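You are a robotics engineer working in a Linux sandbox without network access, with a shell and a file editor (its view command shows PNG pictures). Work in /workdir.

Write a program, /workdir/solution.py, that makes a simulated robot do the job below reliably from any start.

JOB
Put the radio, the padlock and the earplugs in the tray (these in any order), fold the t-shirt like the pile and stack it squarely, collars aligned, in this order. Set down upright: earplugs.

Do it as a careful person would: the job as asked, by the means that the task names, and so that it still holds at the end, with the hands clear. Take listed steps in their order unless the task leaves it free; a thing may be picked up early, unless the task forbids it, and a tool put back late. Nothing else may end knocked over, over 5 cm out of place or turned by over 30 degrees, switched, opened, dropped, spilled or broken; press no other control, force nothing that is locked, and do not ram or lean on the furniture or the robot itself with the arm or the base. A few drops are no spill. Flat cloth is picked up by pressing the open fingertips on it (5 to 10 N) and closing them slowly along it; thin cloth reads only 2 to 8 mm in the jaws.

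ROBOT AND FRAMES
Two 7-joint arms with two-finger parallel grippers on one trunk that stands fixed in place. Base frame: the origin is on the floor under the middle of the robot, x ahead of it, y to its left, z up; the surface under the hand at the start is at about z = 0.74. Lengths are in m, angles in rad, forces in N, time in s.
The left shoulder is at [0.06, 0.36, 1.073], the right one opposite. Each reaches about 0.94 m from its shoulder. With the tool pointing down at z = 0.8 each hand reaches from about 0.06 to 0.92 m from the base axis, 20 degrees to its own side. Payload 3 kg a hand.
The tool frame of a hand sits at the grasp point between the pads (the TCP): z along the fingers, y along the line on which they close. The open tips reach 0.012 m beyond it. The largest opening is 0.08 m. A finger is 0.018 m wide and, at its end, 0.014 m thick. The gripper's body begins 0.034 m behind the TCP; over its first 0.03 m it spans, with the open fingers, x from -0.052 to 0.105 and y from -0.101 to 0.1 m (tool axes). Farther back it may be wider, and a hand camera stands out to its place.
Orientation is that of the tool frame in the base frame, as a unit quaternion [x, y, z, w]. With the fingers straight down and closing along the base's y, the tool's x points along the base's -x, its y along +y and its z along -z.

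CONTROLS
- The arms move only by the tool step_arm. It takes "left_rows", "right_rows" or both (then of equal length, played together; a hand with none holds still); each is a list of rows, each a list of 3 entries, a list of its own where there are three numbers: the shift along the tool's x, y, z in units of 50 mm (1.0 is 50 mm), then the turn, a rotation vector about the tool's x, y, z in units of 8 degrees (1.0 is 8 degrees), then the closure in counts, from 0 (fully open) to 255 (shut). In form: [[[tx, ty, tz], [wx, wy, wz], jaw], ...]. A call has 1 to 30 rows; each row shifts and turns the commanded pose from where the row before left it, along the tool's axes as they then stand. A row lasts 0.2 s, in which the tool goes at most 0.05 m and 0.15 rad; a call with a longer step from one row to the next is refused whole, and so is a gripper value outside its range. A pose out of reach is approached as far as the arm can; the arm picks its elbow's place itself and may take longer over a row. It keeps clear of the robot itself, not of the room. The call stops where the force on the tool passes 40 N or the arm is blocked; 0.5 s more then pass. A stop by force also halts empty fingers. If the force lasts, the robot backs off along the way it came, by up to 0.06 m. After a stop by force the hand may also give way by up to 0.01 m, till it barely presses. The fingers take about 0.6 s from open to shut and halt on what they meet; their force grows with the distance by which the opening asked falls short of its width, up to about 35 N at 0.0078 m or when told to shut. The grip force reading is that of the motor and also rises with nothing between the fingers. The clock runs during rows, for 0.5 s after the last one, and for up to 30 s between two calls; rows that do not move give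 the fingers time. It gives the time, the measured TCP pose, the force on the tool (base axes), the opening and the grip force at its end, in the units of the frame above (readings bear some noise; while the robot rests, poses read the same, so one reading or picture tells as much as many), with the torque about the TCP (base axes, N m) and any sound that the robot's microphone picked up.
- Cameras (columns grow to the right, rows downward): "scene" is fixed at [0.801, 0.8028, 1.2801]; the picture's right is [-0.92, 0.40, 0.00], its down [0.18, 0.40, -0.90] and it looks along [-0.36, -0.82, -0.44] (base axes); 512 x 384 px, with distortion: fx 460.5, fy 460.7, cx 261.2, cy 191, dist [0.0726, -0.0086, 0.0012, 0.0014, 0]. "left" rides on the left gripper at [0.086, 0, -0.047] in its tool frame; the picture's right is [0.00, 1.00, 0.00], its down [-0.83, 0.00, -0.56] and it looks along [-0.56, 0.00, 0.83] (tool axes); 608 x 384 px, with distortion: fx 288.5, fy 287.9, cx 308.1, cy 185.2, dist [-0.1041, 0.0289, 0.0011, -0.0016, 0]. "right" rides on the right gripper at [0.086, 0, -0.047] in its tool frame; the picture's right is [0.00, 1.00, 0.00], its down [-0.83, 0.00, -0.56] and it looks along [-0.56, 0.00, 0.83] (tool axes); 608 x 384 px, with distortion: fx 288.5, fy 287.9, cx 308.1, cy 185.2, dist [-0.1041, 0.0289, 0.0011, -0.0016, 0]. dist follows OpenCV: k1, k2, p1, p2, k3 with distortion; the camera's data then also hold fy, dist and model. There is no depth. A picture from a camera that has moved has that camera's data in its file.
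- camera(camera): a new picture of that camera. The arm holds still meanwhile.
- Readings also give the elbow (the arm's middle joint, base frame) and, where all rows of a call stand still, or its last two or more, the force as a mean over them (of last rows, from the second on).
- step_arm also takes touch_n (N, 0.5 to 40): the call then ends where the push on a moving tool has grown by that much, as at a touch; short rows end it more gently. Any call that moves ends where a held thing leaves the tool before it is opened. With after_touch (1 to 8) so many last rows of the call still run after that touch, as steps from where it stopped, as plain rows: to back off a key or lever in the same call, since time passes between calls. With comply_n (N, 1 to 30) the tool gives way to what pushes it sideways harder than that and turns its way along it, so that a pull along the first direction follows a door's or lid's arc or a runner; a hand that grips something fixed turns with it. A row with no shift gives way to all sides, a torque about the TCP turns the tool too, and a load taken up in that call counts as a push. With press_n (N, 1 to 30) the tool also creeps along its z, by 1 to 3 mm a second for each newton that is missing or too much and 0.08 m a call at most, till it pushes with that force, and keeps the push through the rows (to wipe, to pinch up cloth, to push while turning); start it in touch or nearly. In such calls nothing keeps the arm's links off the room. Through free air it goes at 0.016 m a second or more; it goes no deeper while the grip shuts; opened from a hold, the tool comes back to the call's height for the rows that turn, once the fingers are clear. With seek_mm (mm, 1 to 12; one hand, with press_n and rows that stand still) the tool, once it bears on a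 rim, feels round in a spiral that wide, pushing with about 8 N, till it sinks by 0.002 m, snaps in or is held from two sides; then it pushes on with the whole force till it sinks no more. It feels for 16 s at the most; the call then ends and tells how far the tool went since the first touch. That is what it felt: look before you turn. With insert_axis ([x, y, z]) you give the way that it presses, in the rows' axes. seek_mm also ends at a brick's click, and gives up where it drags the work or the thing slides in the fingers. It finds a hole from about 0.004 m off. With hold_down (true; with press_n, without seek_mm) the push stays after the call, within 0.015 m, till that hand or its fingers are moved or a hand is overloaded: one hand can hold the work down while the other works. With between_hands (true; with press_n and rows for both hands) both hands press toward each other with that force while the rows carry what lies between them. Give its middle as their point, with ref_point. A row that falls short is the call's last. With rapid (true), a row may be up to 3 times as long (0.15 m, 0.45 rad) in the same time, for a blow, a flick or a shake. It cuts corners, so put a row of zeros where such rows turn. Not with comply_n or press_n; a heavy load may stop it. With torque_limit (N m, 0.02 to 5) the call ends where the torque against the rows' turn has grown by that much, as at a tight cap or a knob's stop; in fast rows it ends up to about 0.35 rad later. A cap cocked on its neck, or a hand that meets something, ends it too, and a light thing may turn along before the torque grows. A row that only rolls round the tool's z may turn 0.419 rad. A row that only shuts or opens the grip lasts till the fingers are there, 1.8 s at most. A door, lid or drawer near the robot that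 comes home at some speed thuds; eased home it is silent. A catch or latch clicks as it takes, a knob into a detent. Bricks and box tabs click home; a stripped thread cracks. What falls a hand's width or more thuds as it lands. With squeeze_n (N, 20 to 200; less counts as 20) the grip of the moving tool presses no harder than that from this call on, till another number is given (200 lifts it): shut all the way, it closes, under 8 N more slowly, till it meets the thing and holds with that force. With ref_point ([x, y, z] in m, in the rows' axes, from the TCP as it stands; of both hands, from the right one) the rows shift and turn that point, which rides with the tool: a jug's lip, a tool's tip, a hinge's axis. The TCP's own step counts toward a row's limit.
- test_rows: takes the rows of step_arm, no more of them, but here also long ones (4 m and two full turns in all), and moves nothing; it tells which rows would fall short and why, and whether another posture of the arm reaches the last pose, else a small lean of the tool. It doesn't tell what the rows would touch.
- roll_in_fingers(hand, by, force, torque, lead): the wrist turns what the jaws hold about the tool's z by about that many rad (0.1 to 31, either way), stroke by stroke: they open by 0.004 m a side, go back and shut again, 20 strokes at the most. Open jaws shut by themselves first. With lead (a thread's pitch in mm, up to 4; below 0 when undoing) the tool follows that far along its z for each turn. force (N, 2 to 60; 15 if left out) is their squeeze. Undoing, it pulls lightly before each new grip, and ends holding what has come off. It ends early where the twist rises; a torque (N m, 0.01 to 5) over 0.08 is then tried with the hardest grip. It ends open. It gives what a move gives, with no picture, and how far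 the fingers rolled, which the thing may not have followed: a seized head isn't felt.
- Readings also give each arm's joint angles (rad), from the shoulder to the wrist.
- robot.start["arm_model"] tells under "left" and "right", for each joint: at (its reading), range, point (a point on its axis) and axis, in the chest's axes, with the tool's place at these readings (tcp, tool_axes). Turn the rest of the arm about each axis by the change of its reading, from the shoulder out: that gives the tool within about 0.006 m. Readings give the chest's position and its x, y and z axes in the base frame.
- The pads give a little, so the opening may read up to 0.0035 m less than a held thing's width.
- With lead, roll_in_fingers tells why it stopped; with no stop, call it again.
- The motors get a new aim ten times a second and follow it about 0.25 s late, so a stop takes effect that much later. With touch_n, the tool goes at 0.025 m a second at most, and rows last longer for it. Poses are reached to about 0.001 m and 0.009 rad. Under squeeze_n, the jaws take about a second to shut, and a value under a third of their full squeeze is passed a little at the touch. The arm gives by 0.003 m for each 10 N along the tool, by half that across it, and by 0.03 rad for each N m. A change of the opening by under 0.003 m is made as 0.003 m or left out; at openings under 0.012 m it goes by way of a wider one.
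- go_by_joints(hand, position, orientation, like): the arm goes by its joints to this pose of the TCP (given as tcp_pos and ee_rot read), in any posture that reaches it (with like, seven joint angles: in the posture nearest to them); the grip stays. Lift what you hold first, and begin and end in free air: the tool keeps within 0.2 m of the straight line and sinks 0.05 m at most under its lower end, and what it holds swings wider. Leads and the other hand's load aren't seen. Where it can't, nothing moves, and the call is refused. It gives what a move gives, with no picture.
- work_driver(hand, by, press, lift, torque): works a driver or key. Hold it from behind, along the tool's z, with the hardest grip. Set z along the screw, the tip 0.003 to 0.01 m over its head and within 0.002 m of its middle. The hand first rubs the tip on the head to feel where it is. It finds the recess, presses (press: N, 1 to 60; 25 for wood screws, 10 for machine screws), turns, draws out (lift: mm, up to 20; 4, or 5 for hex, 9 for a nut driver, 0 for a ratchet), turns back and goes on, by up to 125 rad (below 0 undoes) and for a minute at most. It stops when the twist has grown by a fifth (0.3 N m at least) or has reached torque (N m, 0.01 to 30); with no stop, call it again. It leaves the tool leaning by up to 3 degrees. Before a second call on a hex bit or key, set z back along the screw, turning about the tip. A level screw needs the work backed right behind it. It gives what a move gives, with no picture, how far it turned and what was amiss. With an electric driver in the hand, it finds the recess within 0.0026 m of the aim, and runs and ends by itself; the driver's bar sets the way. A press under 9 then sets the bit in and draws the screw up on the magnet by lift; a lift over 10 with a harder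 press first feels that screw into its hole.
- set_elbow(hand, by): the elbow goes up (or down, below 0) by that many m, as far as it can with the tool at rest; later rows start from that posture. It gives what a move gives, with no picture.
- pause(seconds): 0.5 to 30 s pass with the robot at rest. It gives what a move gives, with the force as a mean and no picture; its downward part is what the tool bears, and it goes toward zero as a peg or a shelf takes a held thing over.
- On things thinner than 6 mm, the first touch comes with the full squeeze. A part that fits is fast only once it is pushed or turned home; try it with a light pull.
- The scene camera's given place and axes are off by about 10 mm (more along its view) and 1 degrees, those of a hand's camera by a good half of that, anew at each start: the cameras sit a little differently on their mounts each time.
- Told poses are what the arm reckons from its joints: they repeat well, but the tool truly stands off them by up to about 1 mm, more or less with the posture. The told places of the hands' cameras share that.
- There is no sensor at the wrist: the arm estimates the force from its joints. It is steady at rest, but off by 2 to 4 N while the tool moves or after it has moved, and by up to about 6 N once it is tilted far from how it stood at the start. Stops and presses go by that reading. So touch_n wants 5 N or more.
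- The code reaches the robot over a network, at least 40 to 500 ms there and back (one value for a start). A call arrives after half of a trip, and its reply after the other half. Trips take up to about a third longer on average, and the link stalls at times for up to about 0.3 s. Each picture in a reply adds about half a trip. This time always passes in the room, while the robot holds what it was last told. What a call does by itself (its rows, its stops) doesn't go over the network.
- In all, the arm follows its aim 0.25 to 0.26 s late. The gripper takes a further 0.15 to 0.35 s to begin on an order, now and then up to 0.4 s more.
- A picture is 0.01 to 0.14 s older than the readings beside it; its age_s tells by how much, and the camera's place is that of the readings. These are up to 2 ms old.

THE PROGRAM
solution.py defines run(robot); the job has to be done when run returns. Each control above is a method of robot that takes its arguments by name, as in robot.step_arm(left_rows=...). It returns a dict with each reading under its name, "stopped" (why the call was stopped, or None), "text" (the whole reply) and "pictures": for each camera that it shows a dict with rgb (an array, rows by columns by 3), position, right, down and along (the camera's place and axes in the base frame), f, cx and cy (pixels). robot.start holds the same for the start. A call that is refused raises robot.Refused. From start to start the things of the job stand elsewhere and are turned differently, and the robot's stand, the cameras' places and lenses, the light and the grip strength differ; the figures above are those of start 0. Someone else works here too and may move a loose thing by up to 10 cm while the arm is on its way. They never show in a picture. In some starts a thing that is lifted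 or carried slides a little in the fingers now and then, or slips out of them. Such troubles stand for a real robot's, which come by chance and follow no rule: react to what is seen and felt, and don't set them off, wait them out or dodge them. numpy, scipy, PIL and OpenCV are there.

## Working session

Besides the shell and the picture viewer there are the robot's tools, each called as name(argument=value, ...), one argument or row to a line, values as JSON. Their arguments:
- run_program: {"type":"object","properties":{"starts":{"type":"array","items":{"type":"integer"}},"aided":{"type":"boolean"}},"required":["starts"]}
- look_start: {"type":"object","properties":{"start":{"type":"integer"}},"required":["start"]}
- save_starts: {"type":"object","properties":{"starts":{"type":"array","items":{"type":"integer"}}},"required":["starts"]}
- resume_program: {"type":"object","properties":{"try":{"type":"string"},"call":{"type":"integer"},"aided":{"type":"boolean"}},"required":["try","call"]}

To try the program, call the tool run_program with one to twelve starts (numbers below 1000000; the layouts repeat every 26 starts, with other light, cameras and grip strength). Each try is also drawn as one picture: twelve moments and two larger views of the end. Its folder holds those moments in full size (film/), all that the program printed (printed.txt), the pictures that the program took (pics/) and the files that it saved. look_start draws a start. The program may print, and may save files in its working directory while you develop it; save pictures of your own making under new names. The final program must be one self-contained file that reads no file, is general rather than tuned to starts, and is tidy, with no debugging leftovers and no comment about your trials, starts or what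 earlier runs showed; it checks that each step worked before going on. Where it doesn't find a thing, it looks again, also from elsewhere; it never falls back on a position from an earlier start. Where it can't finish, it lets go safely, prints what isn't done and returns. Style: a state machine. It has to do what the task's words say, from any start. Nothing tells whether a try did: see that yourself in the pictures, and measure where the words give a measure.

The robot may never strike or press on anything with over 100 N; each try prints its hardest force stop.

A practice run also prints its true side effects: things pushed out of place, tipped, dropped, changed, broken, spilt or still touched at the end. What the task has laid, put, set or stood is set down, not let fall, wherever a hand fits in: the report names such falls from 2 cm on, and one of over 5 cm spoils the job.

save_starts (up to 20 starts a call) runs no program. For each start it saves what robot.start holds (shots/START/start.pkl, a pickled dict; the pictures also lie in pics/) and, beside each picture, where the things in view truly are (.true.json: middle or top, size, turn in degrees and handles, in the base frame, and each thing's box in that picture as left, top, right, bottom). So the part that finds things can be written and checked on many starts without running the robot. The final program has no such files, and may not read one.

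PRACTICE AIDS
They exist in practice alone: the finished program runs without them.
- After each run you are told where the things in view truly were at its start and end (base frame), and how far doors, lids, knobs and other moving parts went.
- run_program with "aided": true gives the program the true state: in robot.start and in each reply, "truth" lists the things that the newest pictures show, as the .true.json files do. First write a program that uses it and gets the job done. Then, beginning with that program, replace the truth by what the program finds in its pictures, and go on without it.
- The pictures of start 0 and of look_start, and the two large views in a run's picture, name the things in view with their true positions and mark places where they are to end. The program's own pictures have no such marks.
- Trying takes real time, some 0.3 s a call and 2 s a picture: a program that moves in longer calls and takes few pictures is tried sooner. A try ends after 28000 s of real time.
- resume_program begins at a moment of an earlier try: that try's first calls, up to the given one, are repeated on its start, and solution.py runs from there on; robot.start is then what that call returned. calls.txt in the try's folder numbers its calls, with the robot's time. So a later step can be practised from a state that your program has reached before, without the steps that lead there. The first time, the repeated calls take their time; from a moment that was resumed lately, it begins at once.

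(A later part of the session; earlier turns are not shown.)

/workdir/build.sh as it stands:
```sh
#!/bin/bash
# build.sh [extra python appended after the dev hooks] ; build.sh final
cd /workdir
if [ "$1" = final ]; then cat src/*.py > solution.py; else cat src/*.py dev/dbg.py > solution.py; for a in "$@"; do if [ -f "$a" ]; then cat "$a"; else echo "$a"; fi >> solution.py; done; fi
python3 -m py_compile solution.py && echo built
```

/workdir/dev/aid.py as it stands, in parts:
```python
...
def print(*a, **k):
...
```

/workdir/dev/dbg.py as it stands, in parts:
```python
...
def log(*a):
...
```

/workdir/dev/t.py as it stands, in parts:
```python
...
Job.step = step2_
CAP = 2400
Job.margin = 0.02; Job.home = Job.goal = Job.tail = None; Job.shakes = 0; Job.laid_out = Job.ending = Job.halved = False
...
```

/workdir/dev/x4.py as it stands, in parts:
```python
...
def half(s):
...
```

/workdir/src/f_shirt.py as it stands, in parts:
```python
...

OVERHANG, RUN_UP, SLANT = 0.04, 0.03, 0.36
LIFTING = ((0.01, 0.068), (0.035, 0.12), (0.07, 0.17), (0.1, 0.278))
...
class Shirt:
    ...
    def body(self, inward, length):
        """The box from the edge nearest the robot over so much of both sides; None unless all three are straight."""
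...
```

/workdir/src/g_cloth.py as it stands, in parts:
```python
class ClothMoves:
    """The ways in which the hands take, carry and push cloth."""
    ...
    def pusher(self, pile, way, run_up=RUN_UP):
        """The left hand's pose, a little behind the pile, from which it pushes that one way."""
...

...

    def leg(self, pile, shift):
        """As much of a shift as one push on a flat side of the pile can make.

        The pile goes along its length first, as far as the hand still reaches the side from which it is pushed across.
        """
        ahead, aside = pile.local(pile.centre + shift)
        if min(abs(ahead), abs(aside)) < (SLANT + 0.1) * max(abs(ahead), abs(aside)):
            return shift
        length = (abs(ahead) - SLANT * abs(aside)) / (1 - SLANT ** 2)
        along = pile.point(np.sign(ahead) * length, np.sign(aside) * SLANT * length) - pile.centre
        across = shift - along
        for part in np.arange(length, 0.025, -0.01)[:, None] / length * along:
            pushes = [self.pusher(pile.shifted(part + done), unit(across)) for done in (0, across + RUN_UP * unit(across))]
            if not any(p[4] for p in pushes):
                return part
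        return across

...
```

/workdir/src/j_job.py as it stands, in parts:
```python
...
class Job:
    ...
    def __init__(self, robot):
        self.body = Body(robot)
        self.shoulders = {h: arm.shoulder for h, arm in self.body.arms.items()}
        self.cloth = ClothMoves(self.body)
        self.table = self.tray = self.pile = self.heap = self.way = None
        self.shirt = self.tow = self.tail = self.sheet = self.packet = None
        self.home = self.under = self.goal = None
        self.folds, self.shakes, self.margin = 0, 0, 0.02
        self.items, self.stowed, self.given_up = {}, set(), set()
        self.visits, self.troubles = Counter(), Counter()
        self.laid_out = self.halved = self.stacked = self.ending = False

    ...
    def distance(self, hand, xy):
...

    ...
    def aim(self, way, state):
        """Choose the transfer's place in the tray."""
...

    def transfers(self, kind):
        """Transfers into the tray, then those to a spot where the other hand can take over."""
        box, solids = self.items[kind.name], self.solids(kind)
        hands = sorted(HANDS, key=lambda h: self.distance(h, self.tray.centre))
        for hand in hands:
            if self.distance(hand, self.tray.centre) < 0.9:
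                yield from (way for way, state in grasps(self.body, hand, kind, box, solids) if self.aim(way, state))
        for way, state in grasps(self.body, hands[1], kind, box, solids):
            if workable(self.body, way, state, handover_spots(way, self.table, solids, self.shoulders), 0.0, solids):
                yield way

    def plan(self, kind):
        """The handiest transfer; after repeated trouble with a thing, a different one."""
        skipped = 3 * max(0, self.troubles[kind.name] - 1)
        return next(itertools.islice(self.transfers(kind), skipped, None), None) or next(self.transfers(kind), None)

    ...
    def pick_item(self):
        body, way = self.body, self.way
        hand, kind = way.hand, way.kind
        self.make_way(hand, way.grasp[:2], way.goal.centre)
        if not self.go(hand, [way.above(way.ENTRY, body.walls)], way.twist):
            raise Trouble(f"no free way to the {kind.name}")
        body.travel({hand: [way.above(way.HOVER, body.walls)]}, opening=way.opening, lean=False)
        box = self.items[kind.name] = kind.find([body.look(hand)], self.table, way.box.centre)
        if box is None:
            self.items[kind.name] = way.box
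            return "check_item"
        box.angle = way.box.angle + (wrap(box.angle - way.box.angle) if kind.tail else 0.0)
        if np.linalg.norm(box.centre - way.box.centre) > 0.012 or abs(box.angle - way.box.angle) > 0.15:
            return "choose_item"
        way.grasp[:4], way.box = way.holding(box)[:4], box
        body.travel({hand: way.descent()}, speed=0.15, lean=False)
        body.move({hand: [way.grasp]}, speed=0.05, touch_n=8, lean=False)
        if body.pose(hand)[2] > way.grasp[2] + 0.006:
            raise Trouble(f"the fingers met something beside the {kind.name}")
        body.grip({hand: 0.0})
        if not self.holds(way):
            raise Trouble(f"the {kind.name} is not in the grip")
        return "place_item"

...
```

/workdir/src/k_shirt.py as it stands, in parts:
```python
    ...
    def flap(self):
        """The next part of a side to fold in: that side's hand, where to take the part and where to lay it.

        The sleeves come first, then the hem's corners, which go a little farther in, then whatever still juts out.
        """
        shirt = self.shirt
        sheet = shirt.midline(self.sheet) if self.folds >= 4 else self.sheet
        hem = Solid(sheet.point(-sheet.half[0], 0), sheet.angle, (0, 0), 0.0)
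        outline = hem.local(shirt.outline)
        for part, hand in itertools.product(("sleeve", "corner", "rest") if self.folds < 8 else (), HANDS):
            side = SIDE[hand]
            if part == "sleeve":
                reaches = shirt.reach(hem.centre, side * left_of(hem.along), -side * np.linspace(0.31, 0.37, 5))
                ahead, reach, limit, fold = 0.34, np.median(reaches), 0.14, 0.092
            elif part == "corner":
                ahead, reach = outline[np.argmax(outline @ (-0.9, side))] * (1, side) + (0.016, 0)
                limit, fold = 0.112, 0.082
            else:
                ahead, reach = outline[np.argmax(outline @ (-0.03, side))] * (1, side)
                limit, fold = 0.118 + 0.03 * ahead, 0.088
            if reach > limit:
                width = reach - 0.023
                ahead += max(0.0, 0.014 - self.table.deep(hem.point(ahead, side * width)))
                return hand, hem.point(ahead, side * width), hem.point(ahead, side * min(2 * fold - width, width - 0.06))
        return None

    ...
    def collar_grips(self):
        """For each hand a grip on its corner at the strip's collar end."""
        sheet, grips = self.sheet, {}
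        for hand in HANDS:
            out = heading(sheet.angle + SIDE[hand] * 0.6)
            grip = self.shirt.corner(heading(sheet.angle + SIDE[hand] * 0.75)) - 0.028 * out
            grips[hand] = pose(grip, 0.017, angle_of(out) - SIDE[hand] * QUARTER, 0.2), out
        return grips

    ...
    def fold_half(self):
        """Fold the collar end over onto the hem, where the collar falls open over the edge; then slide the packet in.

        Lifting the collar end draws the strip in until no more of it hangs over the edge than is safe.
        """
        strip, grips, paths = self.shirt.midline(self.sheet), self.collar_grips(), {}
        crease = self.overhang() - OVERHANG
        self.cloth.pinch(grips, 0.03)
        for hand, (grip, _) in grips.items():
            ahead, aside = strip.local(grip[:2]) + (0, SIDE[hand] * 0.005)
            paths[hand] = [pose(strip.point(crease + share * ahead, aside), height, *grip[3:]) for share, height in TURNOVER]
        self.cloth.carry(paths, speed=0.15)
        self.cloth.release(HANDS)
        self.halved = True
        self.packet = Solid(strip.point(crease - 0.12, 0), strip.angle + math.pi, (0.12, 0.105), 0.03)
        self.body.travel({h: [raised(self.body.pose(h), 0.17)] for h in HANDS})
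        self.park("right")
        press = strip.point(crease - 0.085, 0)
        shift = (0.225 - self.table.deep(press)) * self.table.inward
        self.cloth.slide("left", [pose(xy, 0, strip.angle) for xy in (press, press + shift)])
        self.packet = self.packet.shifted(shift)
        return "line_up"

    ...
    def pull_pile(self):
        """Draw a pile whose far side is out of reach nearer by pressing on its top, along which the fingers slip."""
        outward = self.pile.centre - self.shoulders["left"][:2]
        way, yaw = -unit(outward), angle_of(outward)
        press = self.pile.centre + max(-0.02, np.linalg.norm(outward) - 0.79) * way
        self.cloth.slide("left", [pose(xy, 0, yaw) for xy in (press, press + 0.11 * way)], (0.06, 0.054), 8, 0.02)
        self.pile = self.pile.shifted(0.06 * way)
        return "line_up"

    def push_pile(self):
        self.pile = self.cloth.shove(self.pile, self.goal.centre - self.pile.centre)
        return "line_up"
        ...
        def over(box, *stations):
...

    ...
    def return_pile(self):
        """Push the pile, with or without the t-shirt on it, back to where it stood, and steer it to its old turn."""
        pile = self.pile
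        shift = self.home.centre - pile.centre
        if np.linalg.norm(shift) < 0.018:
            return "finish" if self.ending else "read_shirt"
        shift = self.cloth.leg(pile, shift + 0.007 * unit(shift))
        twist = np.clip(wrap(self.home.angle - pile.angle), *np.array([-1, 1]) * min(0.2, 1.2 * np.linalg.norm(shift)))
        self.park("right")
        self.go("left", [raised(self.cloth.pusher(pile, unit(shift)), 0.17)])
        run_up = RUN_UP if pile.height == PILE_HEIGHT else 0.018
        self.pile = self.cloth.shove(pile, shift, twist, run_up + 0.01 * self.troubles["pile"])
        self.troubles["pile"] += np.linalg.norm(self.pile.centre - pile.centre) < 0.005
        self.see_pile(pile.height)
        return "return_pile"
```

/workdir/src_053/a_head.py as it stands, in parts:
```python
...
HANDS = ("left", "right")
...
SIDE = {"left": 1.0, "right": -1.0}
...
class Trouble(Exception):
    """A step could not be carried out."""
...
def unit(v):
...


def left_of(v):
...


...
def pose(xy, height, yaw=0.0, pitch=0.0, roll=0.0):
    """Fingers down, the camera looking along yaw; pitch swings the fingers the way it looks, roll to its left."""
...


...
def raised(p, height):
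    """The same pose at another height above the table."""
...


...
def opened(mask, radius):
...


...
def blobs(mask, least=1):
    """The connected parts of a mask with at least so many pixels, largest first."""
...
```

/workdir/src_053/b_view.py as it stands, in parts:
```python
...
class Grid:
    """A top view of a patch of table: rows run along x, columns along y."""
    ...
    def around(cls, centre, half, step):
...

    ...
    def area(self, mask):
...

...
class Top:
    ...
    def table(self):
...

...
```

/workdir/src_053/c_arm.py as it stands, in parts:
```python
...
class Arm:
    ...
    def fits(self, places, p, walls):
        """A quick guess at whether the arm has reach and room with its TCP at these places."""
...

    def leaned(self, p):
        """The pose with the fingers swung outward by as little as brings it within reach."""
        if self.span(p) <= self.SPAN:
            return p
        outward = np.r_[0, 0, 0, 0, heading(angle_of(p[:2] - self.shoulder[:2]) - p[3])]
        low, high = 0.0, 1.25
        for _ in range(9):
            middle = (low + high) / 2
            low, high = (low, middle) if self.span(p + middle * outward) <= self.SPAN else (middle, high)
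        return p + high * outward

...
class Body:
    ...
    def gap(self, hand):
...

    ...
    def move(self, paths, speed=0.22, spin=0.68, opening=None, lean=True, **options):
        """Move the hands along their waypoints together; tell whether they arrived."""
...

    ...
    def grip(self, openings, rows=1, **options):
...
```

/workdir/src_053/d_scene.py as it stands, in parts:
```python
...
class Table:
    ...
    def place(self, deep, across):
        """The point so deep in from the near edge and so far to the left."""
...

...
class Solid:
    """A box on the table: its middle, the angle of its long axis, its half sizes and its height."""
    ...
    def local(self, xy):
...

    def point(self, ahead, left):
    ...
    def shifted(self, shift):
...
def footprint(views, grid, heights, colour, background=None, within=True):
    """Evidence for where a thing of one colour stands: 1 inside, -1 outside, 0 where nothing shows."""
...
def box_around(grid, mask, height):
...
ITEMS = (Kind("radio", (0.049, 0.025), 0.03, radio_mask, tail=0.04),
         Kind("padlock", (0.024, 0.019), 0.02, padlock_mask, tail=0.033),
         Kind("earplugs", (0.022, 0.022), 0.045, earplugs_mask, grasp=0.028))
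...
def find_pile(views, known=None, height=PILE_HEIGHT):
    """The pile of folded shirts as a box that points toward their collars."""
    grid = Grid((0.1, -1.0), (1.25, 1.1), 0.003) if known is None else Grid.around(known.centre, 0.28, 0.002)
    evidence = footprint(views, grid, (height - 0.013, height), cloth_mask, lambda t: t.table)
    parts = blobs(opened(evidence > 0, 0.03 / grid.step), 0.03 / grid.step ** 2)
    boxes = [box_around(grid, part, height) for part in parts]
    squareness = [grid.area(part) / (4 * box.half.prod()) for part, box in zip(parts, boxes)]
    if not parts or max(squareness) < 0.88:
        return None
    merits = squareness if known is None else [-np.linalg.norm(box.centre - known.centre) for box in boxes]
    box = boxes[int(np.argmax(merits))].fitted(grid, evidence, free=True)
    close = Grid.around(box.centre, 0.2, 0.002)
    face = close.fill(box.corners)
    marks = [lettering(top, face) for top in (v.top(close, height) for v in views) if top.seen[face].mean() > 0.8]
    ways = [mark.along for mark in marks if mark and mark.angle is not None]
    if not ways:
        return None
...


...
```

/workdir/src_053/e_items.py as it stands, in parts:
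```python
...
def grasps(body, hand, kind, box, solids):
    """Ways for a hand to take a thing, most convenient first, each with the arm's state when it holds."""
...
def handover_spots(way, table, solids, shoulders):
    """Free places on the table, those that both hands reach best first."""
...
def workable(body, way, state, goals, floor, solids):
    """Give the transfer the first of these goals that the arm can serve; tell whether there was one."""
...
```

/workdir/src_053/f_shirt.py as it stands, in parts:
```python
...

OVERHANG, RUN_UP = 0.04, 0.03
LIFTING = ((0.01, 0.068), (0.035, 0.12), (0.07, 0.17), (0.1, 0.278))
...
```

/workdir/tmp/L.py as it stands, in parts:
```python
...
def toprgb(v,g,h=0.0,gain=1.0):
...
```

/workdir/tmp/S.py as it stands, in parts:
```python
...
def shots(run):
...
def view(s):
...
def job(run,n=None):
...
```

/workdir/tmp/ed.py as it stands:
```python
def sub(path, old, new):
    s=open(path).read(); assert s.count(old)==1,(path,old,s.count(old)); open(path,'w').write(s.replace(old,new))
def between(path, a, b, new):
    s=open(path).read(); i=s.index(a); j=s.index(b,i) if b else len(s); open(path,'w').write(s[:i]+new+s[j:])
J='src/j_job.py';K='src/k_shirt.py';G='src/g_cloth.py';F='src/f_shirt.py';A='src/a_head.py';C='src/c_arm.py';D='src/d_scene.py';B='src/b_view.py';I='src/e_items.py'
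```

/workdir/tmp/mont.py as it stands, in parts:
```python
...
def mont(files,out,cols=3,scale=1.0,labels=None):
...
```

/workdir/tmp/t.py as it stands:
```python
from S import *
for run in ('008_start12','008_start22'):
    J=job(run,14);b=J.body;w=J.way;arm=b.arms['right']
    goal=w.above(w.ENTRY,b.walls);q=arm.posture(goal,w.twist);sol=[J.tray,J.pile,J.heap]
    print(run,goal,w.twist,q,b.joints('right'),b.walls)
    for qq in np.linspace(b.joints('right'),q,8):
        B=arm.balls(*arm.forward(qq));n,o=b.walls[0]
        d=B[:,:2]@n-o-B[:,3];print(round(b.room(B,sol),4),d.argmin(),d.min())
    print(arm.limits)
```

```bash
cd /workdir && cat src/e_items.py; sed -n 1,58p src/d_scene.py; sed -n 122,224p src/d_scene.py
```

```text
# ---------------------------------------------------------------- planning how a thing goes into the tray

class Transfer:
    """One thing's way from where it lies to where it is set down."""

    ENTRY, HOVER = 0.18, 0.12

    def __init__(self, kind, box, hand, grasp):
        self.kind, self.box, self.hand, self.grasp = kind, box, hand, grasp
        self.twist, self.goal, self.floor = 0.0, None, 0.0

    @property
    def opening(self):
        return min(0.08, 2 * self.kind.half[1] + 0.022)

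    def holding(self, box):
        """The hand's pose that holds the thing level in this grasp when the thing is at that box."""
        return pose(box.point(*self.box.local(self.grasp[:2])), self.grasp[2] - TABLE_Z,
                    self.grasp[3] + box.angle - self.box.angle, self.grasp[4])

    def fingers(self, p, opening):
        """The room that the fingers take near their tips."""
        return Solid(p[:2], p[3], (0.011 + 0.03 * abs(p[4]), opening / 2 + 0.02), 0.0)

    def above(self, height, walls):
        """A pose above the grasp, the farther off a near wall the higher it is."""
        off = sum(normal * np.clip(0.2 + offset - self.grasp[:2] @ normal, 0, height - 0.08) for normal, offset in walls)
        return raised(np.r_[self.grasp[:2] + off, self.grasp[2:]], height)

    def descent(self):
        return [raised(self.grasp, self.kind.height + 0.04), raised(self.grasp, self.kind.height + 0.022)]

    def carry(self, solids):
        """The lift and the way to above the goal, no higher than what is in between demands."""
        end = self.holding(self.goal)
        line = np.linspace(self.grasp[:2], end[:2], 40)
        over = [s.height for s in solids if s.distance(line).min() < 0.03 + self.kind.half[0] + self.kind.tail]
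        height = self.grasp[2] - TABLE_Z + max(over + [0.01]) + 0.011
        return [raised(self.grasp, height), raised(end, height)]

    def landing(self):
        return self.holding(self.goal) + (0, 0, self.floor, 0, 0, 0)


def grasps(body, hand, kind, box, solids):
    """Ways for a hand to take a thing, most convenient first, each with the arm's state when it holds."""
    arm, options = body.arms[hand], []
    bearing = angle_of(box.centre - arm.shoulder[:2])
    long = kind.half[0] > 0.04
    for yaw in arm.yaws(box.centre, box.angle, math.pi if kind.tail else math.pi / 4):
        facing = Solid(box.centre, box.angle if kind.tail else yaw, box.half, box.height)
        for pitch, roll, shift in itertools.product((0.0, -0.2, 0.13, -0.4), (0.0, -0.17, 0.17) if long else (0.0,),
                                                    (0.0, -0.022) if long else (0.0,)):
            way = Transfer(kind, facing, hand, pose(box.point(shift, 0), kind.grasp + 0.025 * abs(roll), yaw, pitch, roll))
            if arm.fits(way.grasp[:3], way.grasp, ()):
                crowding = min([box_gap(way.fingers(way.grasp, way.opening), s) for s in solids] + [0.01])
                cost = 0.15 * abs(yaw - bearing) + 4 * abs(pitch) + 12 * abs(roll) + 40 * abs(shift) - 100 * crowding
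                options.append((cost, way))
    hard = [s for s in solids if s.height < 0.06]
    away = sum(normal @ left_of(heading(bearing)) for normal, offset in body.walls
               if arm.shoulder[:2] @ normal - offset < 0.4)
    for _, way in sorted(options, key=lambda o: o[0])[:40]:
        entry, path = way.above(way.ENTRY, body.walls), [way.above(way.HOVER, body.walls), *way.descent(), way.grasp]
        for way.twist in (0.6 * np.sign(away), np.sign(away)) if abs(away) > 0.3 else (0.0,):
            joints = body.posture(hand, entry, way.twist, solids)
            room, state = (-1, None) if joints is None else body.foresee(hand, path, (entry, joints), False, hard)
            if room > 0.008:
                yield way, state


def tray_slots(body, way, tray, contents, table):
    """Places in the tray with room for the thing and the fingers; the handiest corner is kept for last."""
    kind, arm, slots = way.kind, body.arms[way.hand], []
    inner = Solid(tray.centre, tray.angle, tray.half - TRAY_WALL - 0.003, 0)
    places = np.array([tray.point(*o) for o in itertools.product(np.arange(-0.07, 0.071, 0.005), repeat=2)])
    handiest = max(rectangle(tray.centre, tray.angle, inner.half - 0.035), key=lambda c: c @ (table.left - table.inward))
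    for quarter in range(-3, 4):
        angle = way.box.angle + wrap(tray.angle - way.box.angle, QUARTER) + quarter * QUARTER
        box = Solid((0, 0), angle, kind.half, kind.height)
        hold = way.holding(box)
        if not np.isclose(arm.yaws(tray.centre, hold[3]), hold[3]).any():
            continue
        shapes = kind.whole(box), way.fingers(hold, 2 * kind.half[1] + 0.012)
        rim = np.concatenate([np.linspace(s.corners, np.roll(s.corners, 1, 0), 5).reshape(-1, 2) for s in shapes])
        points = places[:, None] + rim
        room = np.min([-inner.distance(points)] + [s.distance(points) for s in contents], (0, 2))
        middles = places + shapes[0].centre
        packing = np.linalg.norm(middles - handiest, axis=1) + np.abs(tray.local(middles)).max(1)
        kept = np.linalg.norm(points[:, :len(rim) // 2] - handiest, axis=-1).min(1)
        packing -= 5 * np.maximum(0.04 - kept, 0) if kind.tail else 0
        score = 25 * np.minimum(room, 0.011 if kind.tail else 0.016) + packing - 0.006 * abs(quarter)
        allowed = (room > 0.003) & arm.fits(np.c_[places, np.zeros(len(places))] + hold[:3], hold, body.walls)
        for _ in range(3):
            if allowed.any():
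                best = np.argmax(np.where(allowed, score, -1))
                slots.append((score[best], Solid(places[best], angle, kind.half, kind.height)))
                allowed &= (places - places[best]) @ table.left > 0.008
    return [box for _, box in sorted(slots, key=lambda s: -s[0])]


def handover_spots(way, table, solids, shoulders):
    """Free places on the table, those that both hands reach best first."""
    places = np.array([table.place(deep, table.across(way.box.centre) + across)
                       for deep in np.arange(0.07, 0.3, 0.02) for across in np.arange(-0.6, 0.6, 0.02)])
    places = places[np.min([s.distance(places) for s in solids], 0) > 0.075]
    reach = np.linalg.norm(places - shoulders[OTHER[way.hand]][:2], axis=1)
    cost = 3 * np.maximum(reach - 0.68, 0) + np.linalg.norm(places - way.box.centre, axis=1)
    return [Solid(places[i], way.box.angle, way.kind.half, way.kind.height) for i in np.argsort(cost)[:12] if reach[i] < 0.75]


def workable(body, way, state, goals, floor, solids):
    """Give the transfer the first of these goals that the arm can serve; tell whether there was one."""
    way.floor = floor
    for way.goal in goals[:12]:
        path = way.carry(solids) + [way.landing(), raised(way.landing(), way.HOVER)]
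        if body.foresee(way.hand, path, state, False, [s for s in solids if s.height < 0.06])[0] > 0.008:
            return True
    return False


# ---------------------------------------------------------------- the table and the solid things on it

class Table:
    """The table's near edge, its bare top and the walls that bound it."""

    def __init__(self, views, shoulders):
        self.grid = grid = Grid((-0.1, -1.1), (1.5, 1.3), 0.005)
        green, seen = np.zeros((2,) + grid.shape, bool)
        for view in views:
            top = view.top(grid)
            steep = np.linalg.norm(grid.xy - view.position[:2], axis=-1) < 2.6 * (view.position[2] - TABLE_Z)
            green |= opened(top.table, 2) & steep
            seen |= top.seen & steep
        parts = blobs(closed(green, 3), 4000)
        if not parts:
            raise Trouble("no table in view")
        outline = grid.outline(parts[0])
        border = outline[grid.read(shrunk(seen, 4), outline) > 0.5]
        angle = max(np.radians(np.arange(0, 90, 0.25)),
                    key=lambda a: sum(self.side(outline, border, a + k * QUARTER)[2] for k in range(4)))
        sides = [self.side(outline, border, angle + k * QUARTER) for k in range(4)]
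        self.inward, self.edge, _ = max(sides, key=lambda s: s[1])
        self.left = left_of(self.inward)
        self.walls = [(normal, offset) for normal, offset, length in sides
                      if length * grid.step > 0.1 and min(s[:2] @ normal for s in shoulders) > offset + 0.1]
        self.top = grid.fill(cv2.convexHull(outline.astype(np.float32))[:, 0])

    @staticmethod
    def side(outline, border, angle):
        """The inward normal of the table's side at an angle, its offset, and on how many points it rests."""
        normal = heading(angle)
        depths = border @ normal
        depths = depths[depths < (outline @ normal).min() + 0.03]
        if len(depths) == 0:
            return normal, (outline @ normal).min(), 0
        middle = np.median(depths)
        return normal, middle - 0.002, np.exp(-0.5 * ((depths - middle) / 0.004) ** 2).sum()

    @property
    def yaw(self):
        return angle_of(self.inward)

    def place(self, deep, across):
        """The point so deep in from the near edge and so far to the left."""
        return (self.edge + deep) * self.inward + across * self.left

    def deep(self, xy):
        return np.asarray(xy)[..., :2] @ self.inward - self.edge

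    def across(self, xy):
        return np.asarray(xy)[..., :2] @ self.left

    def covers(self, grid):
        return self.grid.read(shrunk(self.top, 1), grid.xy) > 0.5




class Kind:
    """What is known of a thing beforehand: its body's half sizes, its height, its colour and what juts from it."""

    def __init__(self, name, half, height, colour, tail=0.0, grasp=0.016):
        self.name, self.half, self.height, self.colour = name, np.array(half), height, colour
        self.tail, self.grasp = tail, grasp

    def find(self, views, table, near=None, radius=0.16, floor=0.0):
        """The thing's body as a box that points toward its tail, or None."""
        grid = (Grid((0.1, -1.0), (1.25, 1.1), 0.003) if near is None else Grid.around(near, radius, 0.0015))
        heights = (floor + 0.2 * self.height, floor + 0.85 * self.height)
        evidence = footprint(views, grid, heights, self.colour, within=table.covers(grid))
        area = 4 * self.half.prod()
        boxes = []
        for part in blobs(opened(evidence > 0, 0.008 / grid.step), 0.4 * area / grid.step ** 2):
            box = box_around(grid, part, self.height)
            boxes.append((np.abs(np.log(box.half / self.half)).sum() + 1 - grid.area(part) / (4 * box.half.prod()), box))
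        if not boxes or min(b[0] for b in boxes) > 0.8:
            return None
        box = min(boxes, key=lambda b: b[0])[1]
        if not self.tail:
            return Solid(box.centre, 0.0, self.half, self.height)
        tops = [v.top(grid, floor + 0.5 * self.height, table.covers(grid)) for v in views]
        metal = sum(t.grey & ~grown(self.colour(t), 0.004 / grid.step) for t in tops)
        options = []
        for quarter in range(0, 4, 1 if self.half[0] < 1.5 * self.half[1] else 2):
            body = Solid(box.centre, box.angle + quarter * QUARTER, self.half, self.height)
            zone = Solid(body.point(self.half[0] + 0.021, 0), body.angle, (0.013, self.half[1]), 0)
            options.append((metal[grid.fill(zone.corners)].sum(), body))
        return max(options, key=lambda o: o[0])[1].fitted(grid, evidence)

    def whole(self, body):
        """The box round the body and its tail."""
        return Solid(body.point(self.tail / 2, 0), body.angle, self.half + (self.tail / 2, 0), self.height)


ITEMS = (Kind("radio", (0.049, 0.025), 0.03, radio_mask, tail=0.04),
         Kind("padlock", (0.024, 0.019), 0.02, padlock_mask, tail=0.033),
         Kind("earplugs", (0.022, 0.022), 0.045, earplugs_mask, grasp=0.028))
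TRAY_HEIGHT, TRAY_FLOOR, TRAY_WALL = 0.04, 0.004, 0.004


def tray_footprint(views, grid):
    return footprint(views, grid, (0.01, TRAY_HEIGHT - 0.002), tray_mask,
                     lambda t: opened(closed(t.table, 1), 0.02 / grid.step))


def tray_stands(view, tray):
    """Whether a picture agrees with where the tray is thought to be."""
    grid = Grid.around(tray.centre, 0.26, 0.002)
    evidence, distance = tray_footprint([view], grid), tray.distance(grid.xy)
    return grid.area(opened((evidence * np.sign(distance) > 0) & (np.abs(distance) > 0.008), 1)) < 2e-4


def find_tray(views, known=None):
    """The tray's outer box; where it is known already, its size is kept."""
    grid = Grid((0.1, -1.0), (1.25, 1.1), 0.003) if known is None else Grid.around(known.centre, 0.26, 0.002)
    evidence = tray_footprint(views, grid)
    parts = blobs(opened(evidence > 0, 0.004 / grid.step), 0.008 / grid.step ** 2)
    if not parts:
        return None
    box = box_around(grid, parts[0], TRAY_HEIGHT)
    if known is None:
        return box.fitted(grid, evidence, free=True)
    turned = known.angle + wrap(box.angle - known.angle, QUARTER)
    trials = [guess.fitted(grid, evidence) for guess in (known, Solid(box.centre, turned, known.half, TRAY_HEIGHT))]
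    return max(trials, key=lambda t: evidence[t.distance(grid.xy) < 0].sum())


def box_gap(first, second):
    """How far apart two boxes are; below zero where they overlap."""
    return min(a.distance(np.linspace(b.corners, np.roll(b.corners, 1, 0), 9)).min()
               for a, b in ((first, second), (second, first)))


def lettering(top, cloth):
    """The print on a piece of cloth as a point at its emblem, turned from the words toward that; None without one."""
    inner = shrunk(cloth, 0.005 / top.grid.step)
    if not (inner & top.blue).any():
        return None
    emblem = inner & top.seen & (top.blueness < -0.1) & (top.redness > 0.2)
    words = inner & top.seen & (top.light > np.median(top.light[inner & top.blue]) + 0.45) & (top.blueness > 0.12)
    words &= ~grown(emblem, 0.008 / top.grid.step)
    if top.grid.area(emblem) < 1.5e-4:
        return None
    centre = top.grid.xy[emblem].mean(0)
    words = top.grid.xy[words & (np.linalg.norm(top.grid.xy - centre, axis=-1) < 0.095)]
    if len(words) * top.grid.step ** 2 < 1.5e-4:
        return Solid(centre, None, (0, 0), top.height)
    upward = angle_of(centre - words.mean(0))
    across_lines = angle_of(np.linalg.eigh(np.cov(words.T))[1][:, 0])
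    return Solid(centre, upward + np.clip(0.7 * wrap(across_lines - upward, math.pi), -0.15, 0.15), (0, 0), top.height)


def cloth_mask(top):
    return filled(closed(top.blue, 0.003 / top.grid.step))


PILE_HEIGHT, STACK_HEIGHT = 0.042, 0.062
```

```bash
cd /workdir && sed -n 40,52p runs/054_start69/calls.txt | cut -c1-400; grep -il refus runs/*/calls.txt | wc -l; sed -n '128,175p' runs/054_start71/log.txt | cut -c1-10 >/dev/null; grep -n -B3 -A22 "#138 " runs/054_start71/log.txt | cut -c1-210; grep -n -B4 -A6 "#22 " runs/054_start71/log.txt | cut -c1-210
```

```text
40 78.9 s step_arm
41 79.3 s camera
42 81.4 s go_by_joints
43 82.6 s step_arm
44 83.2 s camera
45 85.2 s go_by_joints
46 85.5 s camera
47 87.7 s go_by_joints
48 88.2 s camera
49 90.2 s go_by_joints
50 90.5 s camera
51 93.5 s go_by_joints
52 94.7 s step_arm
0
176-  #135 [226.5|1372] step n=3  l:[0.786 0.017 0.869] g30.4 F[ 0.  1. -0.] 
177-  #136 [228.3|1376] step n=6 {'rapid': True} l:[0.618 0.224 1.191] g80.0 F[-1.  1.  0.] r:[ 0.618 -0.126  1.19 ] g80.0 F[-1. -1. -1.] 
178-  #137 look left shot 31
179:  #138 look right shot 32
180-   SHIRT -> fold_side [[0.474, -0.175, -0.036], [0.48, 0.168, -0.003], [0.801, 0.051, 0.018], [0.824, -0.23, 0.014], [0.914, 0.023, 0.002]] open 0.72 top 0.769 c [0.7, -0.016] PILE [([0.847, 0.517], -76.0),
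181-   area 0.1197 sheet (array([0.678, 0.017]), array([0.48 , 0.352]), 0.066) packet None pile (array([0.834, 0.508]), array([0.22 , 0.197]), np.float64(0.22)) goal None False
182:STATE fold_side after #138 cpu 15.2
183-  #139 [231.8|1384] step n=12 {'rapid': True} r:[ 0.796 -0.225  0.803] g27.5 F[-0.  0.  1.] 
184-  #140 [232.8|1387] step n=2  r:[ 0.793 -0.225  0.774] g27.5 F[ 0. -0.  1.] stopped in row 2 (right hand): the force on the tool passed its limit 
185-  #141 [235.6|1415] step n=11 {'press_n': 7} r:[ 0.792 -0.211  0.756] g0.0 F[ 1. -1.  2.] 
186-  #142 [236.5|1425] step n=2  r:[ 0.792 -0.211  0.779] g0.0 F[ 0. -1.  0.] 
187-  #143 [237.5|1427] step n=2 {'rapid': True} r:[ 0.794 -0.224  0.78 ] g37.1 F[ 1. -1. -0.] 
188-  #144 [238.3|1428] step n=1  r:[ 0.796 -0.224  0.774] g36.8 F[-1.  0. 15.] 
189-  #145 [241.0|1445] step n=11 {'press_n': 8} r:[ 0.793 -0.208  0.76 ] g0.0 F[ 0. -1.  1.] 
190-  #146 [241.8|1451] step n=1  r:[ 0.792 -0.208  0.778] g0.0 F[ 0. -1.  1.] 
191-  #147 [242.7|1453] step n=2 {'rapid': True} r:[ 0.795 -0.225  0.782] g46.4 F[-1. -2. -0.] 
192-  #148 [243.7|1454] step n=1  r:[ 0.795 -0.226  0.774] g46.4 F[-0. -1.  1.] stopped in row 1 (right hand): the force on the tool passed its limit 
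193-  #149 [246.6|1477] step n=11 {'press_n': 9} r:[ 0.794 -0.203  0.757] g0.0 F[ 1. -2.  0.] 
194-  #150 [247.5|1489] step n=2  r:[ 0.794 -0.203  0.779] g0.0 F[-0. -1. -0.] 
195-TROUBLE fold_side the fingers took no cloth line 1848
196-  #151 [249.0|1492] step n=5  r:[ 0.793 -0.203  0.889] g0.0 F[ 1. -1. -0.] 
197-STATE read_shirt after #151 cpu 15.5
198-  #152 [252.0|1497] step n=11 {'rapid': True} l:[0.618 0.225 1.19 ] g80.0 F[-2.  1. -2.] r:[ 0.618 -0.124  1.191] g79.7 F[-0. -0. -0.] 
199-  #153 look left shot 33
200-  #154 look right shot 34
201-   SHIRT -> fold_side [[0.474, -0.175, -0.036], [0.48, 0.168, -0.003], [0.801, 0.051, 0.018], [0.824, -0.23, 0.013], [0.914, 0.023, 0.002]] open 0.72 top 0.769 c [0.7, -0.016] PILE [([0.847, 0.517], -76.0),
202-   area 0.1219 sheet (array([0.682, 0.016]), array([0.48 , 0.352]), 0.057) packet None pile (array([0.834, 0.508]), array([0.22 , 0.197]), np.float64(0.22)) goal None False
203-STATE fold_side after #154 cpu 15.9
204-  #155 [255.5|1505] step n=12 {'rapid': True} r:[ 0.794 -0.218  0.801] g27.5 F[-0. -2.  1.] 
24-  #19 [34.0|80] step n=4 {'touch_n': 8} r:[ 0.587 -0.31   0.756] g72.0 F[ 0. -1.  0.] 
25-  #20 [35.6|83] step n=1  r:[ 0.587 -0.31   0.756] g49.9 F[ 1. -0. -0.] 
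26-STATE place_item after #20 cpu 8.9
27-  #21 [36.6|86] step n=2  r:[ 0.588 -0.309  0.807] g42.6 F[ 1. -0. -0.] 
28:  #22 [37.1|87] step n=8  r:[ 0.591 -0.311  0.808] g21.1 F[ 0. -1.  1.] stopped in row 1 (right hand): the held thing left the tool; the comma
29-TROUBLE place_item the radio did not arrive line 1569
30-  #23 [39.0|90] step n=2 {'touch_n': 6} r:[ 0.591 -0.31   0.782] g0.0 F[ 1. -0.  0.] stopped in row 2 (right hand): the force on the tool passed its limit 
31-  #24 [40.5|92] step n=3  r:[ 0.591 -0.31   0.783] g19.8 F[ 1. -0.  0.] 
32-  #25 [42.2|95] step n=5  r:[ 0.59 -0.31  0.89] g19.8 F[ 0. -0.  1.] 
33-STATE check_item after #25 cpu 8.9
34-  #26 look right shot 10
```

View /workdir/runs/054_start69/film.png

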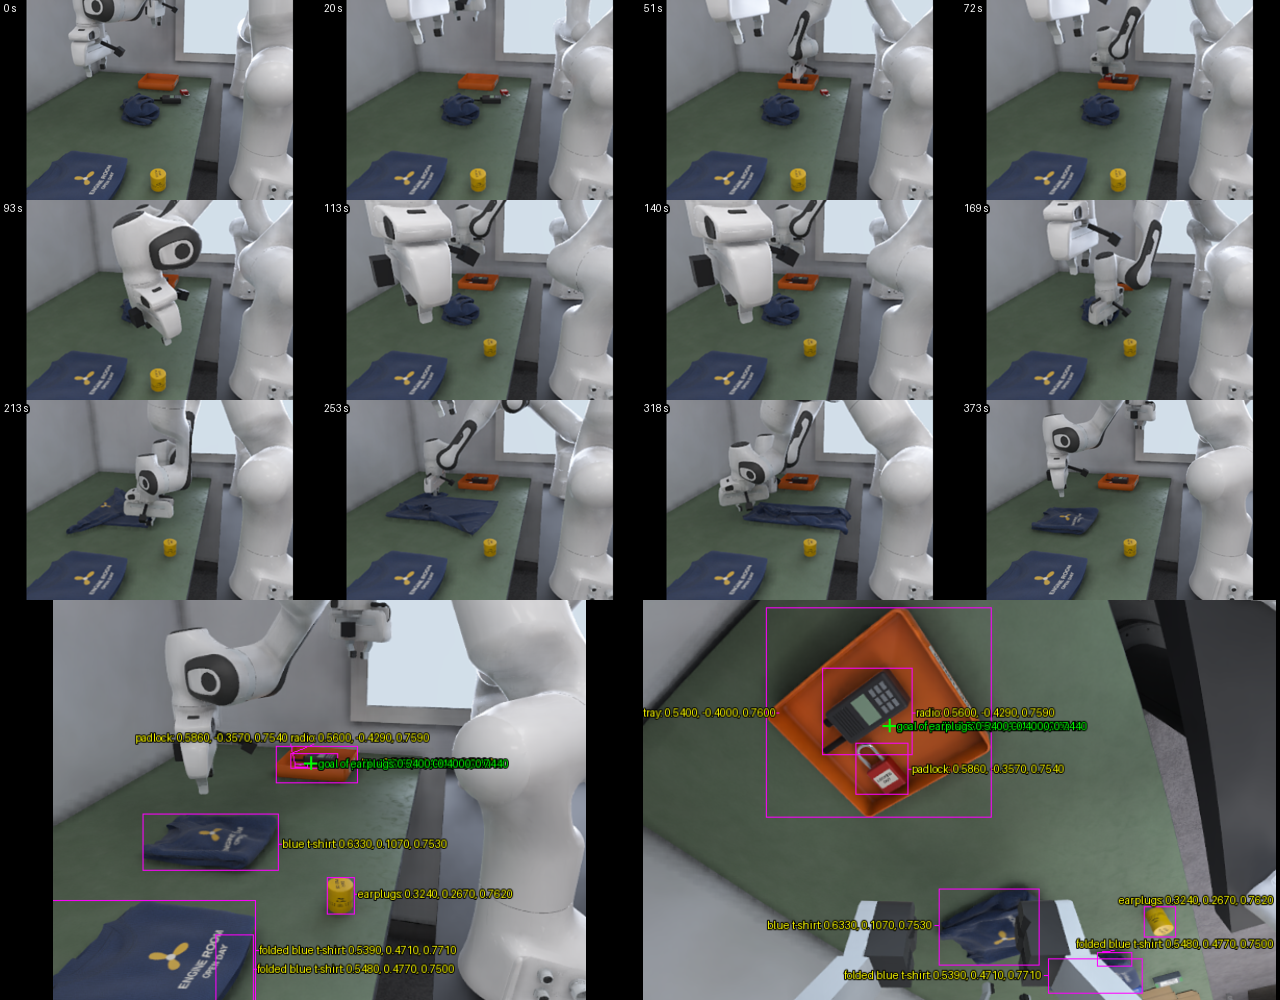

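```bash
cd /workdir && export PYTHONPATH=$PYTHONPATH:tmp && python3 - <<'E'
from S import *
ims=[]
for k,h in ((45,0.062),(36,0.042)):
    x=shots('054_start68')[k]; v=view(x); print(x['state'])
    g=Grid.around(np.array([0.58,0.49]),0.28,0.002)
    ev=footprint([v],g,(h-0.013,h),cloth_mask,lambda t:t.table)
    parts=blobs(opened(ev>0,0.03/g.step),0.03/g.step**2)
    for p in parts:
        b=box_around(g,p,h); print(b.half,g.area(p)/(4*b.half.prod()))
    im=toprgb(v,g,h); ims.append(im); m=np.zeros_like(im); m[(ev>0)[::-1,::-1]]=120; m[parts[0][::-1,::-1]]=255; ims.append(m)
mont(ims,'tmp/a.png',4,1.4,list('abcd'))
for d in sorted(glob.glob('runs/0[45]*_start*')):
    r=os.path.basename(d)
    if int(r[:3])<42: continue
    L=[l.split() for l in open(f'runs/{r}/log.txt') if l.startswith('STATE')]
    out=[]
    for l in L:
        if l[1]=='fold_side':
            j=job(r,int(l[3][1:])); j.cloth=ClothMoves(j.body); f=j.flap()
            if not f: continue
            o=SIDE[f[0]]*left_of(j.sheet.along); dd=[s.distance(f[1]) for s in (j.tray,j.pile)]
            if min(dd)<0.075: out.append((f[0],np.round(dd,3)))
    if out: print(r,out)
E
```

```text
return_pile
[0.132 0.114] 0.8129447877858776
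line_up
[0.113 0.102] 0.9148626808498762
043_start31 [('right', array([0.075, 0.59 ]))]
043_start32 [('right', array([0.053, 0.463]))]
043_start33 [('right', array([0.061, 0.521]))]
043_start36 [('right', array([0.054, 0.542])), ('right', array([0.058, 0.541]))]
043_start39 [('right', array([0.067, 0.564]))]
053_start52 [('left', array([0.456, 0.053])), ('right', array([0.065, 0.437]))]
053_start53 [('left', array([0.471, 0.059]))]
053_start61 [('left', array([0.615, 0.049]))]
054_start63 [('left', array([0.46 , 0.074]))]
054_start71 [('right', array([0.04, 0.6 ])), ('right', array([0.044, 0.596]))]
```

View /workdir/tmp/a.png

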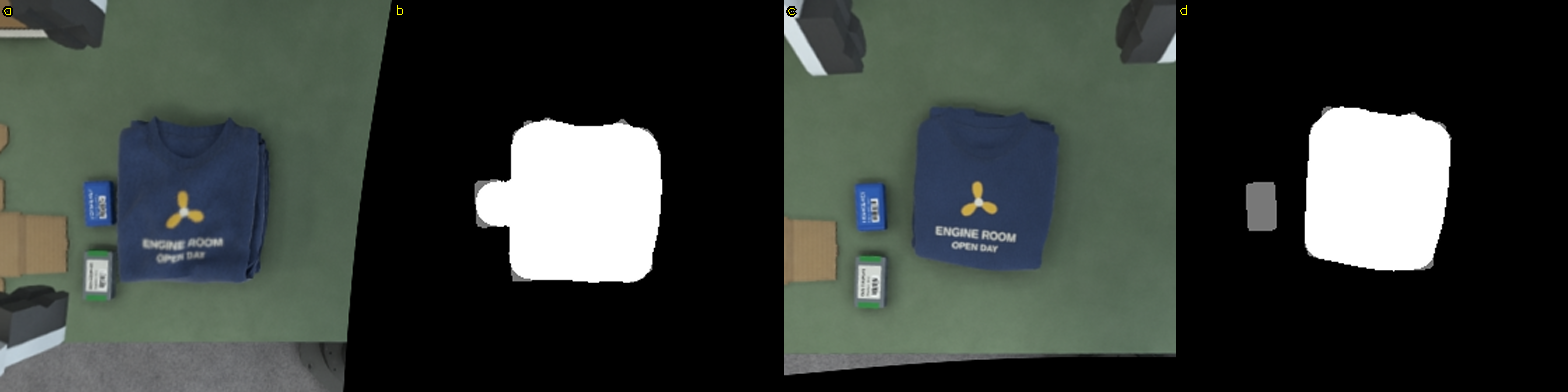

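```bash
cd /workdir && export PYTHONPATH=$PYTHONPATH:tmp && python3 - <<'E'
from ed import *
sub(D,'opened(evidence > 0, 0.03 / grid.step), 0.03','opened(evidence > 0, 0.042 / grid.step), 0.03')
sub(D,'max(squareness) < 0.88','max(squareness) < 0.84')
between(G,'    def leg(','    @staticmethod\n    def arc','''    def leg(self, pile, goal):
        """The next push on a flat side that brings the pile to a goal; None if it is near enough.

        The pile goes along its length first, as far as the hand still reaches the side from which it is pushed across.
        """
        gaps = pile.local(goal)
        ahead, aside = np.where((gaps > 0.016) | (gaps < -0.035), gaps + 0.007 * np.sign(gaps), 0.0)
        across = aside * left_of(pile.along)
        if aside and ahead > 0:
            ahead = next((part for part in np.arange(ahead, 0.02, -0.01) if not any(
                self.pusher(pile.shifted(part * pile.along + done), unit(across))[4] for done in (0, across))), 0.0)
        return ahead * pile.along if ahead else across if aside else None

''')
sub(F,'OVERHANG, RUN_UP, SLANT = 0.04, 0.03, 0.36','OVERHANG, RUN_UP = 0.04, 0.03')
between(K,'        pile = self.pile\n        shift = self.home','        twist = np.clip','''        pile = self.pile
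        shift = self.cloth.leg(pile, self.home.point(0.005, 0.006))
        if shift is None:
            return "finish" if self.ending else "read_shirt"
''')
sub(K,'0.34, np.median(reaches), 0.14, 0.092\n','0.34, np.median(reaches), 0.14, 0.096\n')
sub(K,'limit, fold = 0.112, 0.082','limit, fold = 0.113, 0.084')
sub(K,'0.118 + 0.03 * ahead, 0.088','0.119 + 0.03 * ahead, 0.09')
sub(K,'''                width = reach - 0.023
''','''                width = reach - 0.023
                width -= np.clip(0.055 - min(s.distance(hem.point(ahead, side * width)) for s in (self.tray, self.pile)), 0, 0.035)
''')
sub(K,'strip.local(grip[:2]) + (0, SIDE[hand] * 0.005)','strip.local(grip[:2]) + (0.18 * crease, SIDE[hand] * 0.005)')
sub(J,'''        for hand in HANDS:
            if self.body.jaws[hand] == 255 and self.body.gap(hand) > 0.001:
                self.body.move({hand: [raised(self.body.pose(hand), 0.013)]}, touch_n=6, lean=False)
                self.body.grip({hand: self.body.gap(hand) + 0.02}, rows=3)
''','''        for hand in filter(self.cloth.holds, HANDS):
            self.body.grip({hand: 0.0}, rows=3)
        for hand in filter(self.cloth.holds, HANDS):
            self.body.move({hand: [raised(self.body.pose(hand), 0.013)]}, touch_n=6, lean=False)
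            self.body.grip({hand: self.body.gap(hand) + 0.02}, rows=3)
''')
sub(C,'''    def leaned(self, p):''','''    def clears_trunk(self, xy):
        """Whether the arm gets over these places without crossing too closely before the trunk."""
        offset = np.asarray(xy) - self.shoulder[:2]
        return -np.sign(self.shoulder[1]) * offset[..., 1] < 1.5 * offset[..., 0]

    def leaned(self, p):''')
sub(I,'''            if arm.fits(way.grasp[:3], way.grasp, ()):''','''            if arm.fits(way.grasp[:3], way.grasp, ()) and arm.clears_trunk(box.centre):''')
between(I,'def handover_spots','def workable','''def handover_spots(way, table, solids, arm):
    """Free places on the table from which the other arm can take over, the handiest first."""
    places = np.array([table.place(deep, table.across(way.box.centre) + across)
                       for deep in np.arange(0.07, 0.3, 0.02) for across in np.arange(-0.6, 0.6, 0.02)])
    places = places[(np.min([s.distance(places) for s in solids], 0) > 0.075) & arm.clears_trunk(places - (0.02, 0))]
    reach, now = (np.linalg.norm(xy - arm.shoulder[:2], axis=-1) for xy in (places, way.box.centre))
    cost = 3 * np.maximum(reach - min(0.68, now - 0.1), 0) + np.linalg.norm(places - way.box.centre, axis=1)
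    return [Solid(places[i], way.box.angle, way.kind.half, way.kind.height) for i in np.argsort(cost)[:12] if reach[i] < 0.75]


''')
between(J,'    def transfers(','    def plan(','''    def transfers(self, kind):
        """Transfers into the tray, then those to a spot where the other hand can take over."""
        box, solids = self.items[kind.name], self.solids(kind)
        hands = sorted(HANDS, key=lambda h: self.distance(h, self.tray.centre))
        for hand in hands:
            barred = any(h == hand and box.distance(xy) < 0.02 for h, xy in self.barred)
            if self.distance(hand, self.tray.centre) < 0.9 and not barred:
                yield from (way for way, state in grasps(self.body, hand, kind, box, solids) if self.aim(way, state))
        for way, state in grasps(self.body, hands[1], kind, box, solids):
            if workable(self.body, way, state, handover_spots(way, self.table, solids, self.body.arms[hands[0]]), 0.0, solids):
                yield way

''')
sub(J,'''            raise Trouble(f"no free way to the {kind.name}")''','''            self.barred += [(hand, way.box.centre)] if self.troubles[kind.name] >= 2 else []
            raise Trouble(f"no free way to the {kind.name}")''')
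sub(J,'self.items, self.stowed, self.given_up = {}, set(), set()','self.items, self.stowed, self.given_up, self.barred = {}, set(), set(), []')
E
sed -i 's/^CAP = 2400/CAP = 3300/' dev/t.py; echo 'Job.barred = []' >> dev/t.py; ls tmp/*.py | tr '\n' ' '; python3 - <<'E'
from S import *
r='054_start69'
j=job(r,41); j.barred=[]; j.cloth=ClothMoves(j.body)
k=ITEMS[2]; w=j.plan(k); print(w.hand,w.box.centre,w.goal.centre,w.floor)
j.items[k.name]=w.goal; w=j.plan(k); print(w.hand,w.box.centre,w.goal.centre,w.floor,w.grasp)
# all saved starts: pile detection unchanged?
E
```

```text
tmp/E.py tmp/H.py tmp/L.py tmp/M.py tmp/S.py tmp/V.py tmp/W.py tmp/X.py tmp/Y.py tmp/cal.py tmp/col.py tmp/e1.py tmp/ed.py tmp/fake.py tmp/h1.py tmp/h2.py tmp/h3.py tmp/ik.py tmp/k1.py tmp/mont.py tmp/n1.py tmp/n2.py tmp/n3.py tmp/n4.py tmp/n5.py tmp/p1.py tmp/p2.py tmp/p3.py tmp/q1.py tmp/q2.py tmp/r9.py tmp/sh.py tmp/t.py tmp/top.py tmp/v1.py tmp/v2.py tmp/v3.py tmp/v4.py tmp/v5.py tmp/v6.py tmp/v7.py tmp/z1.py left [0.322 0.425] [0.469 0.206] 0.0
right [0.469 0.206] [ 0.506 -0.344] 0.004 [0.469 0.206 0.768 0.785 0.    0.   ]
```

```bash
cd /workdir && ./build.sh dev/t.py 'STOP_AT=("read_shirt",)'
```

```text
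built
```

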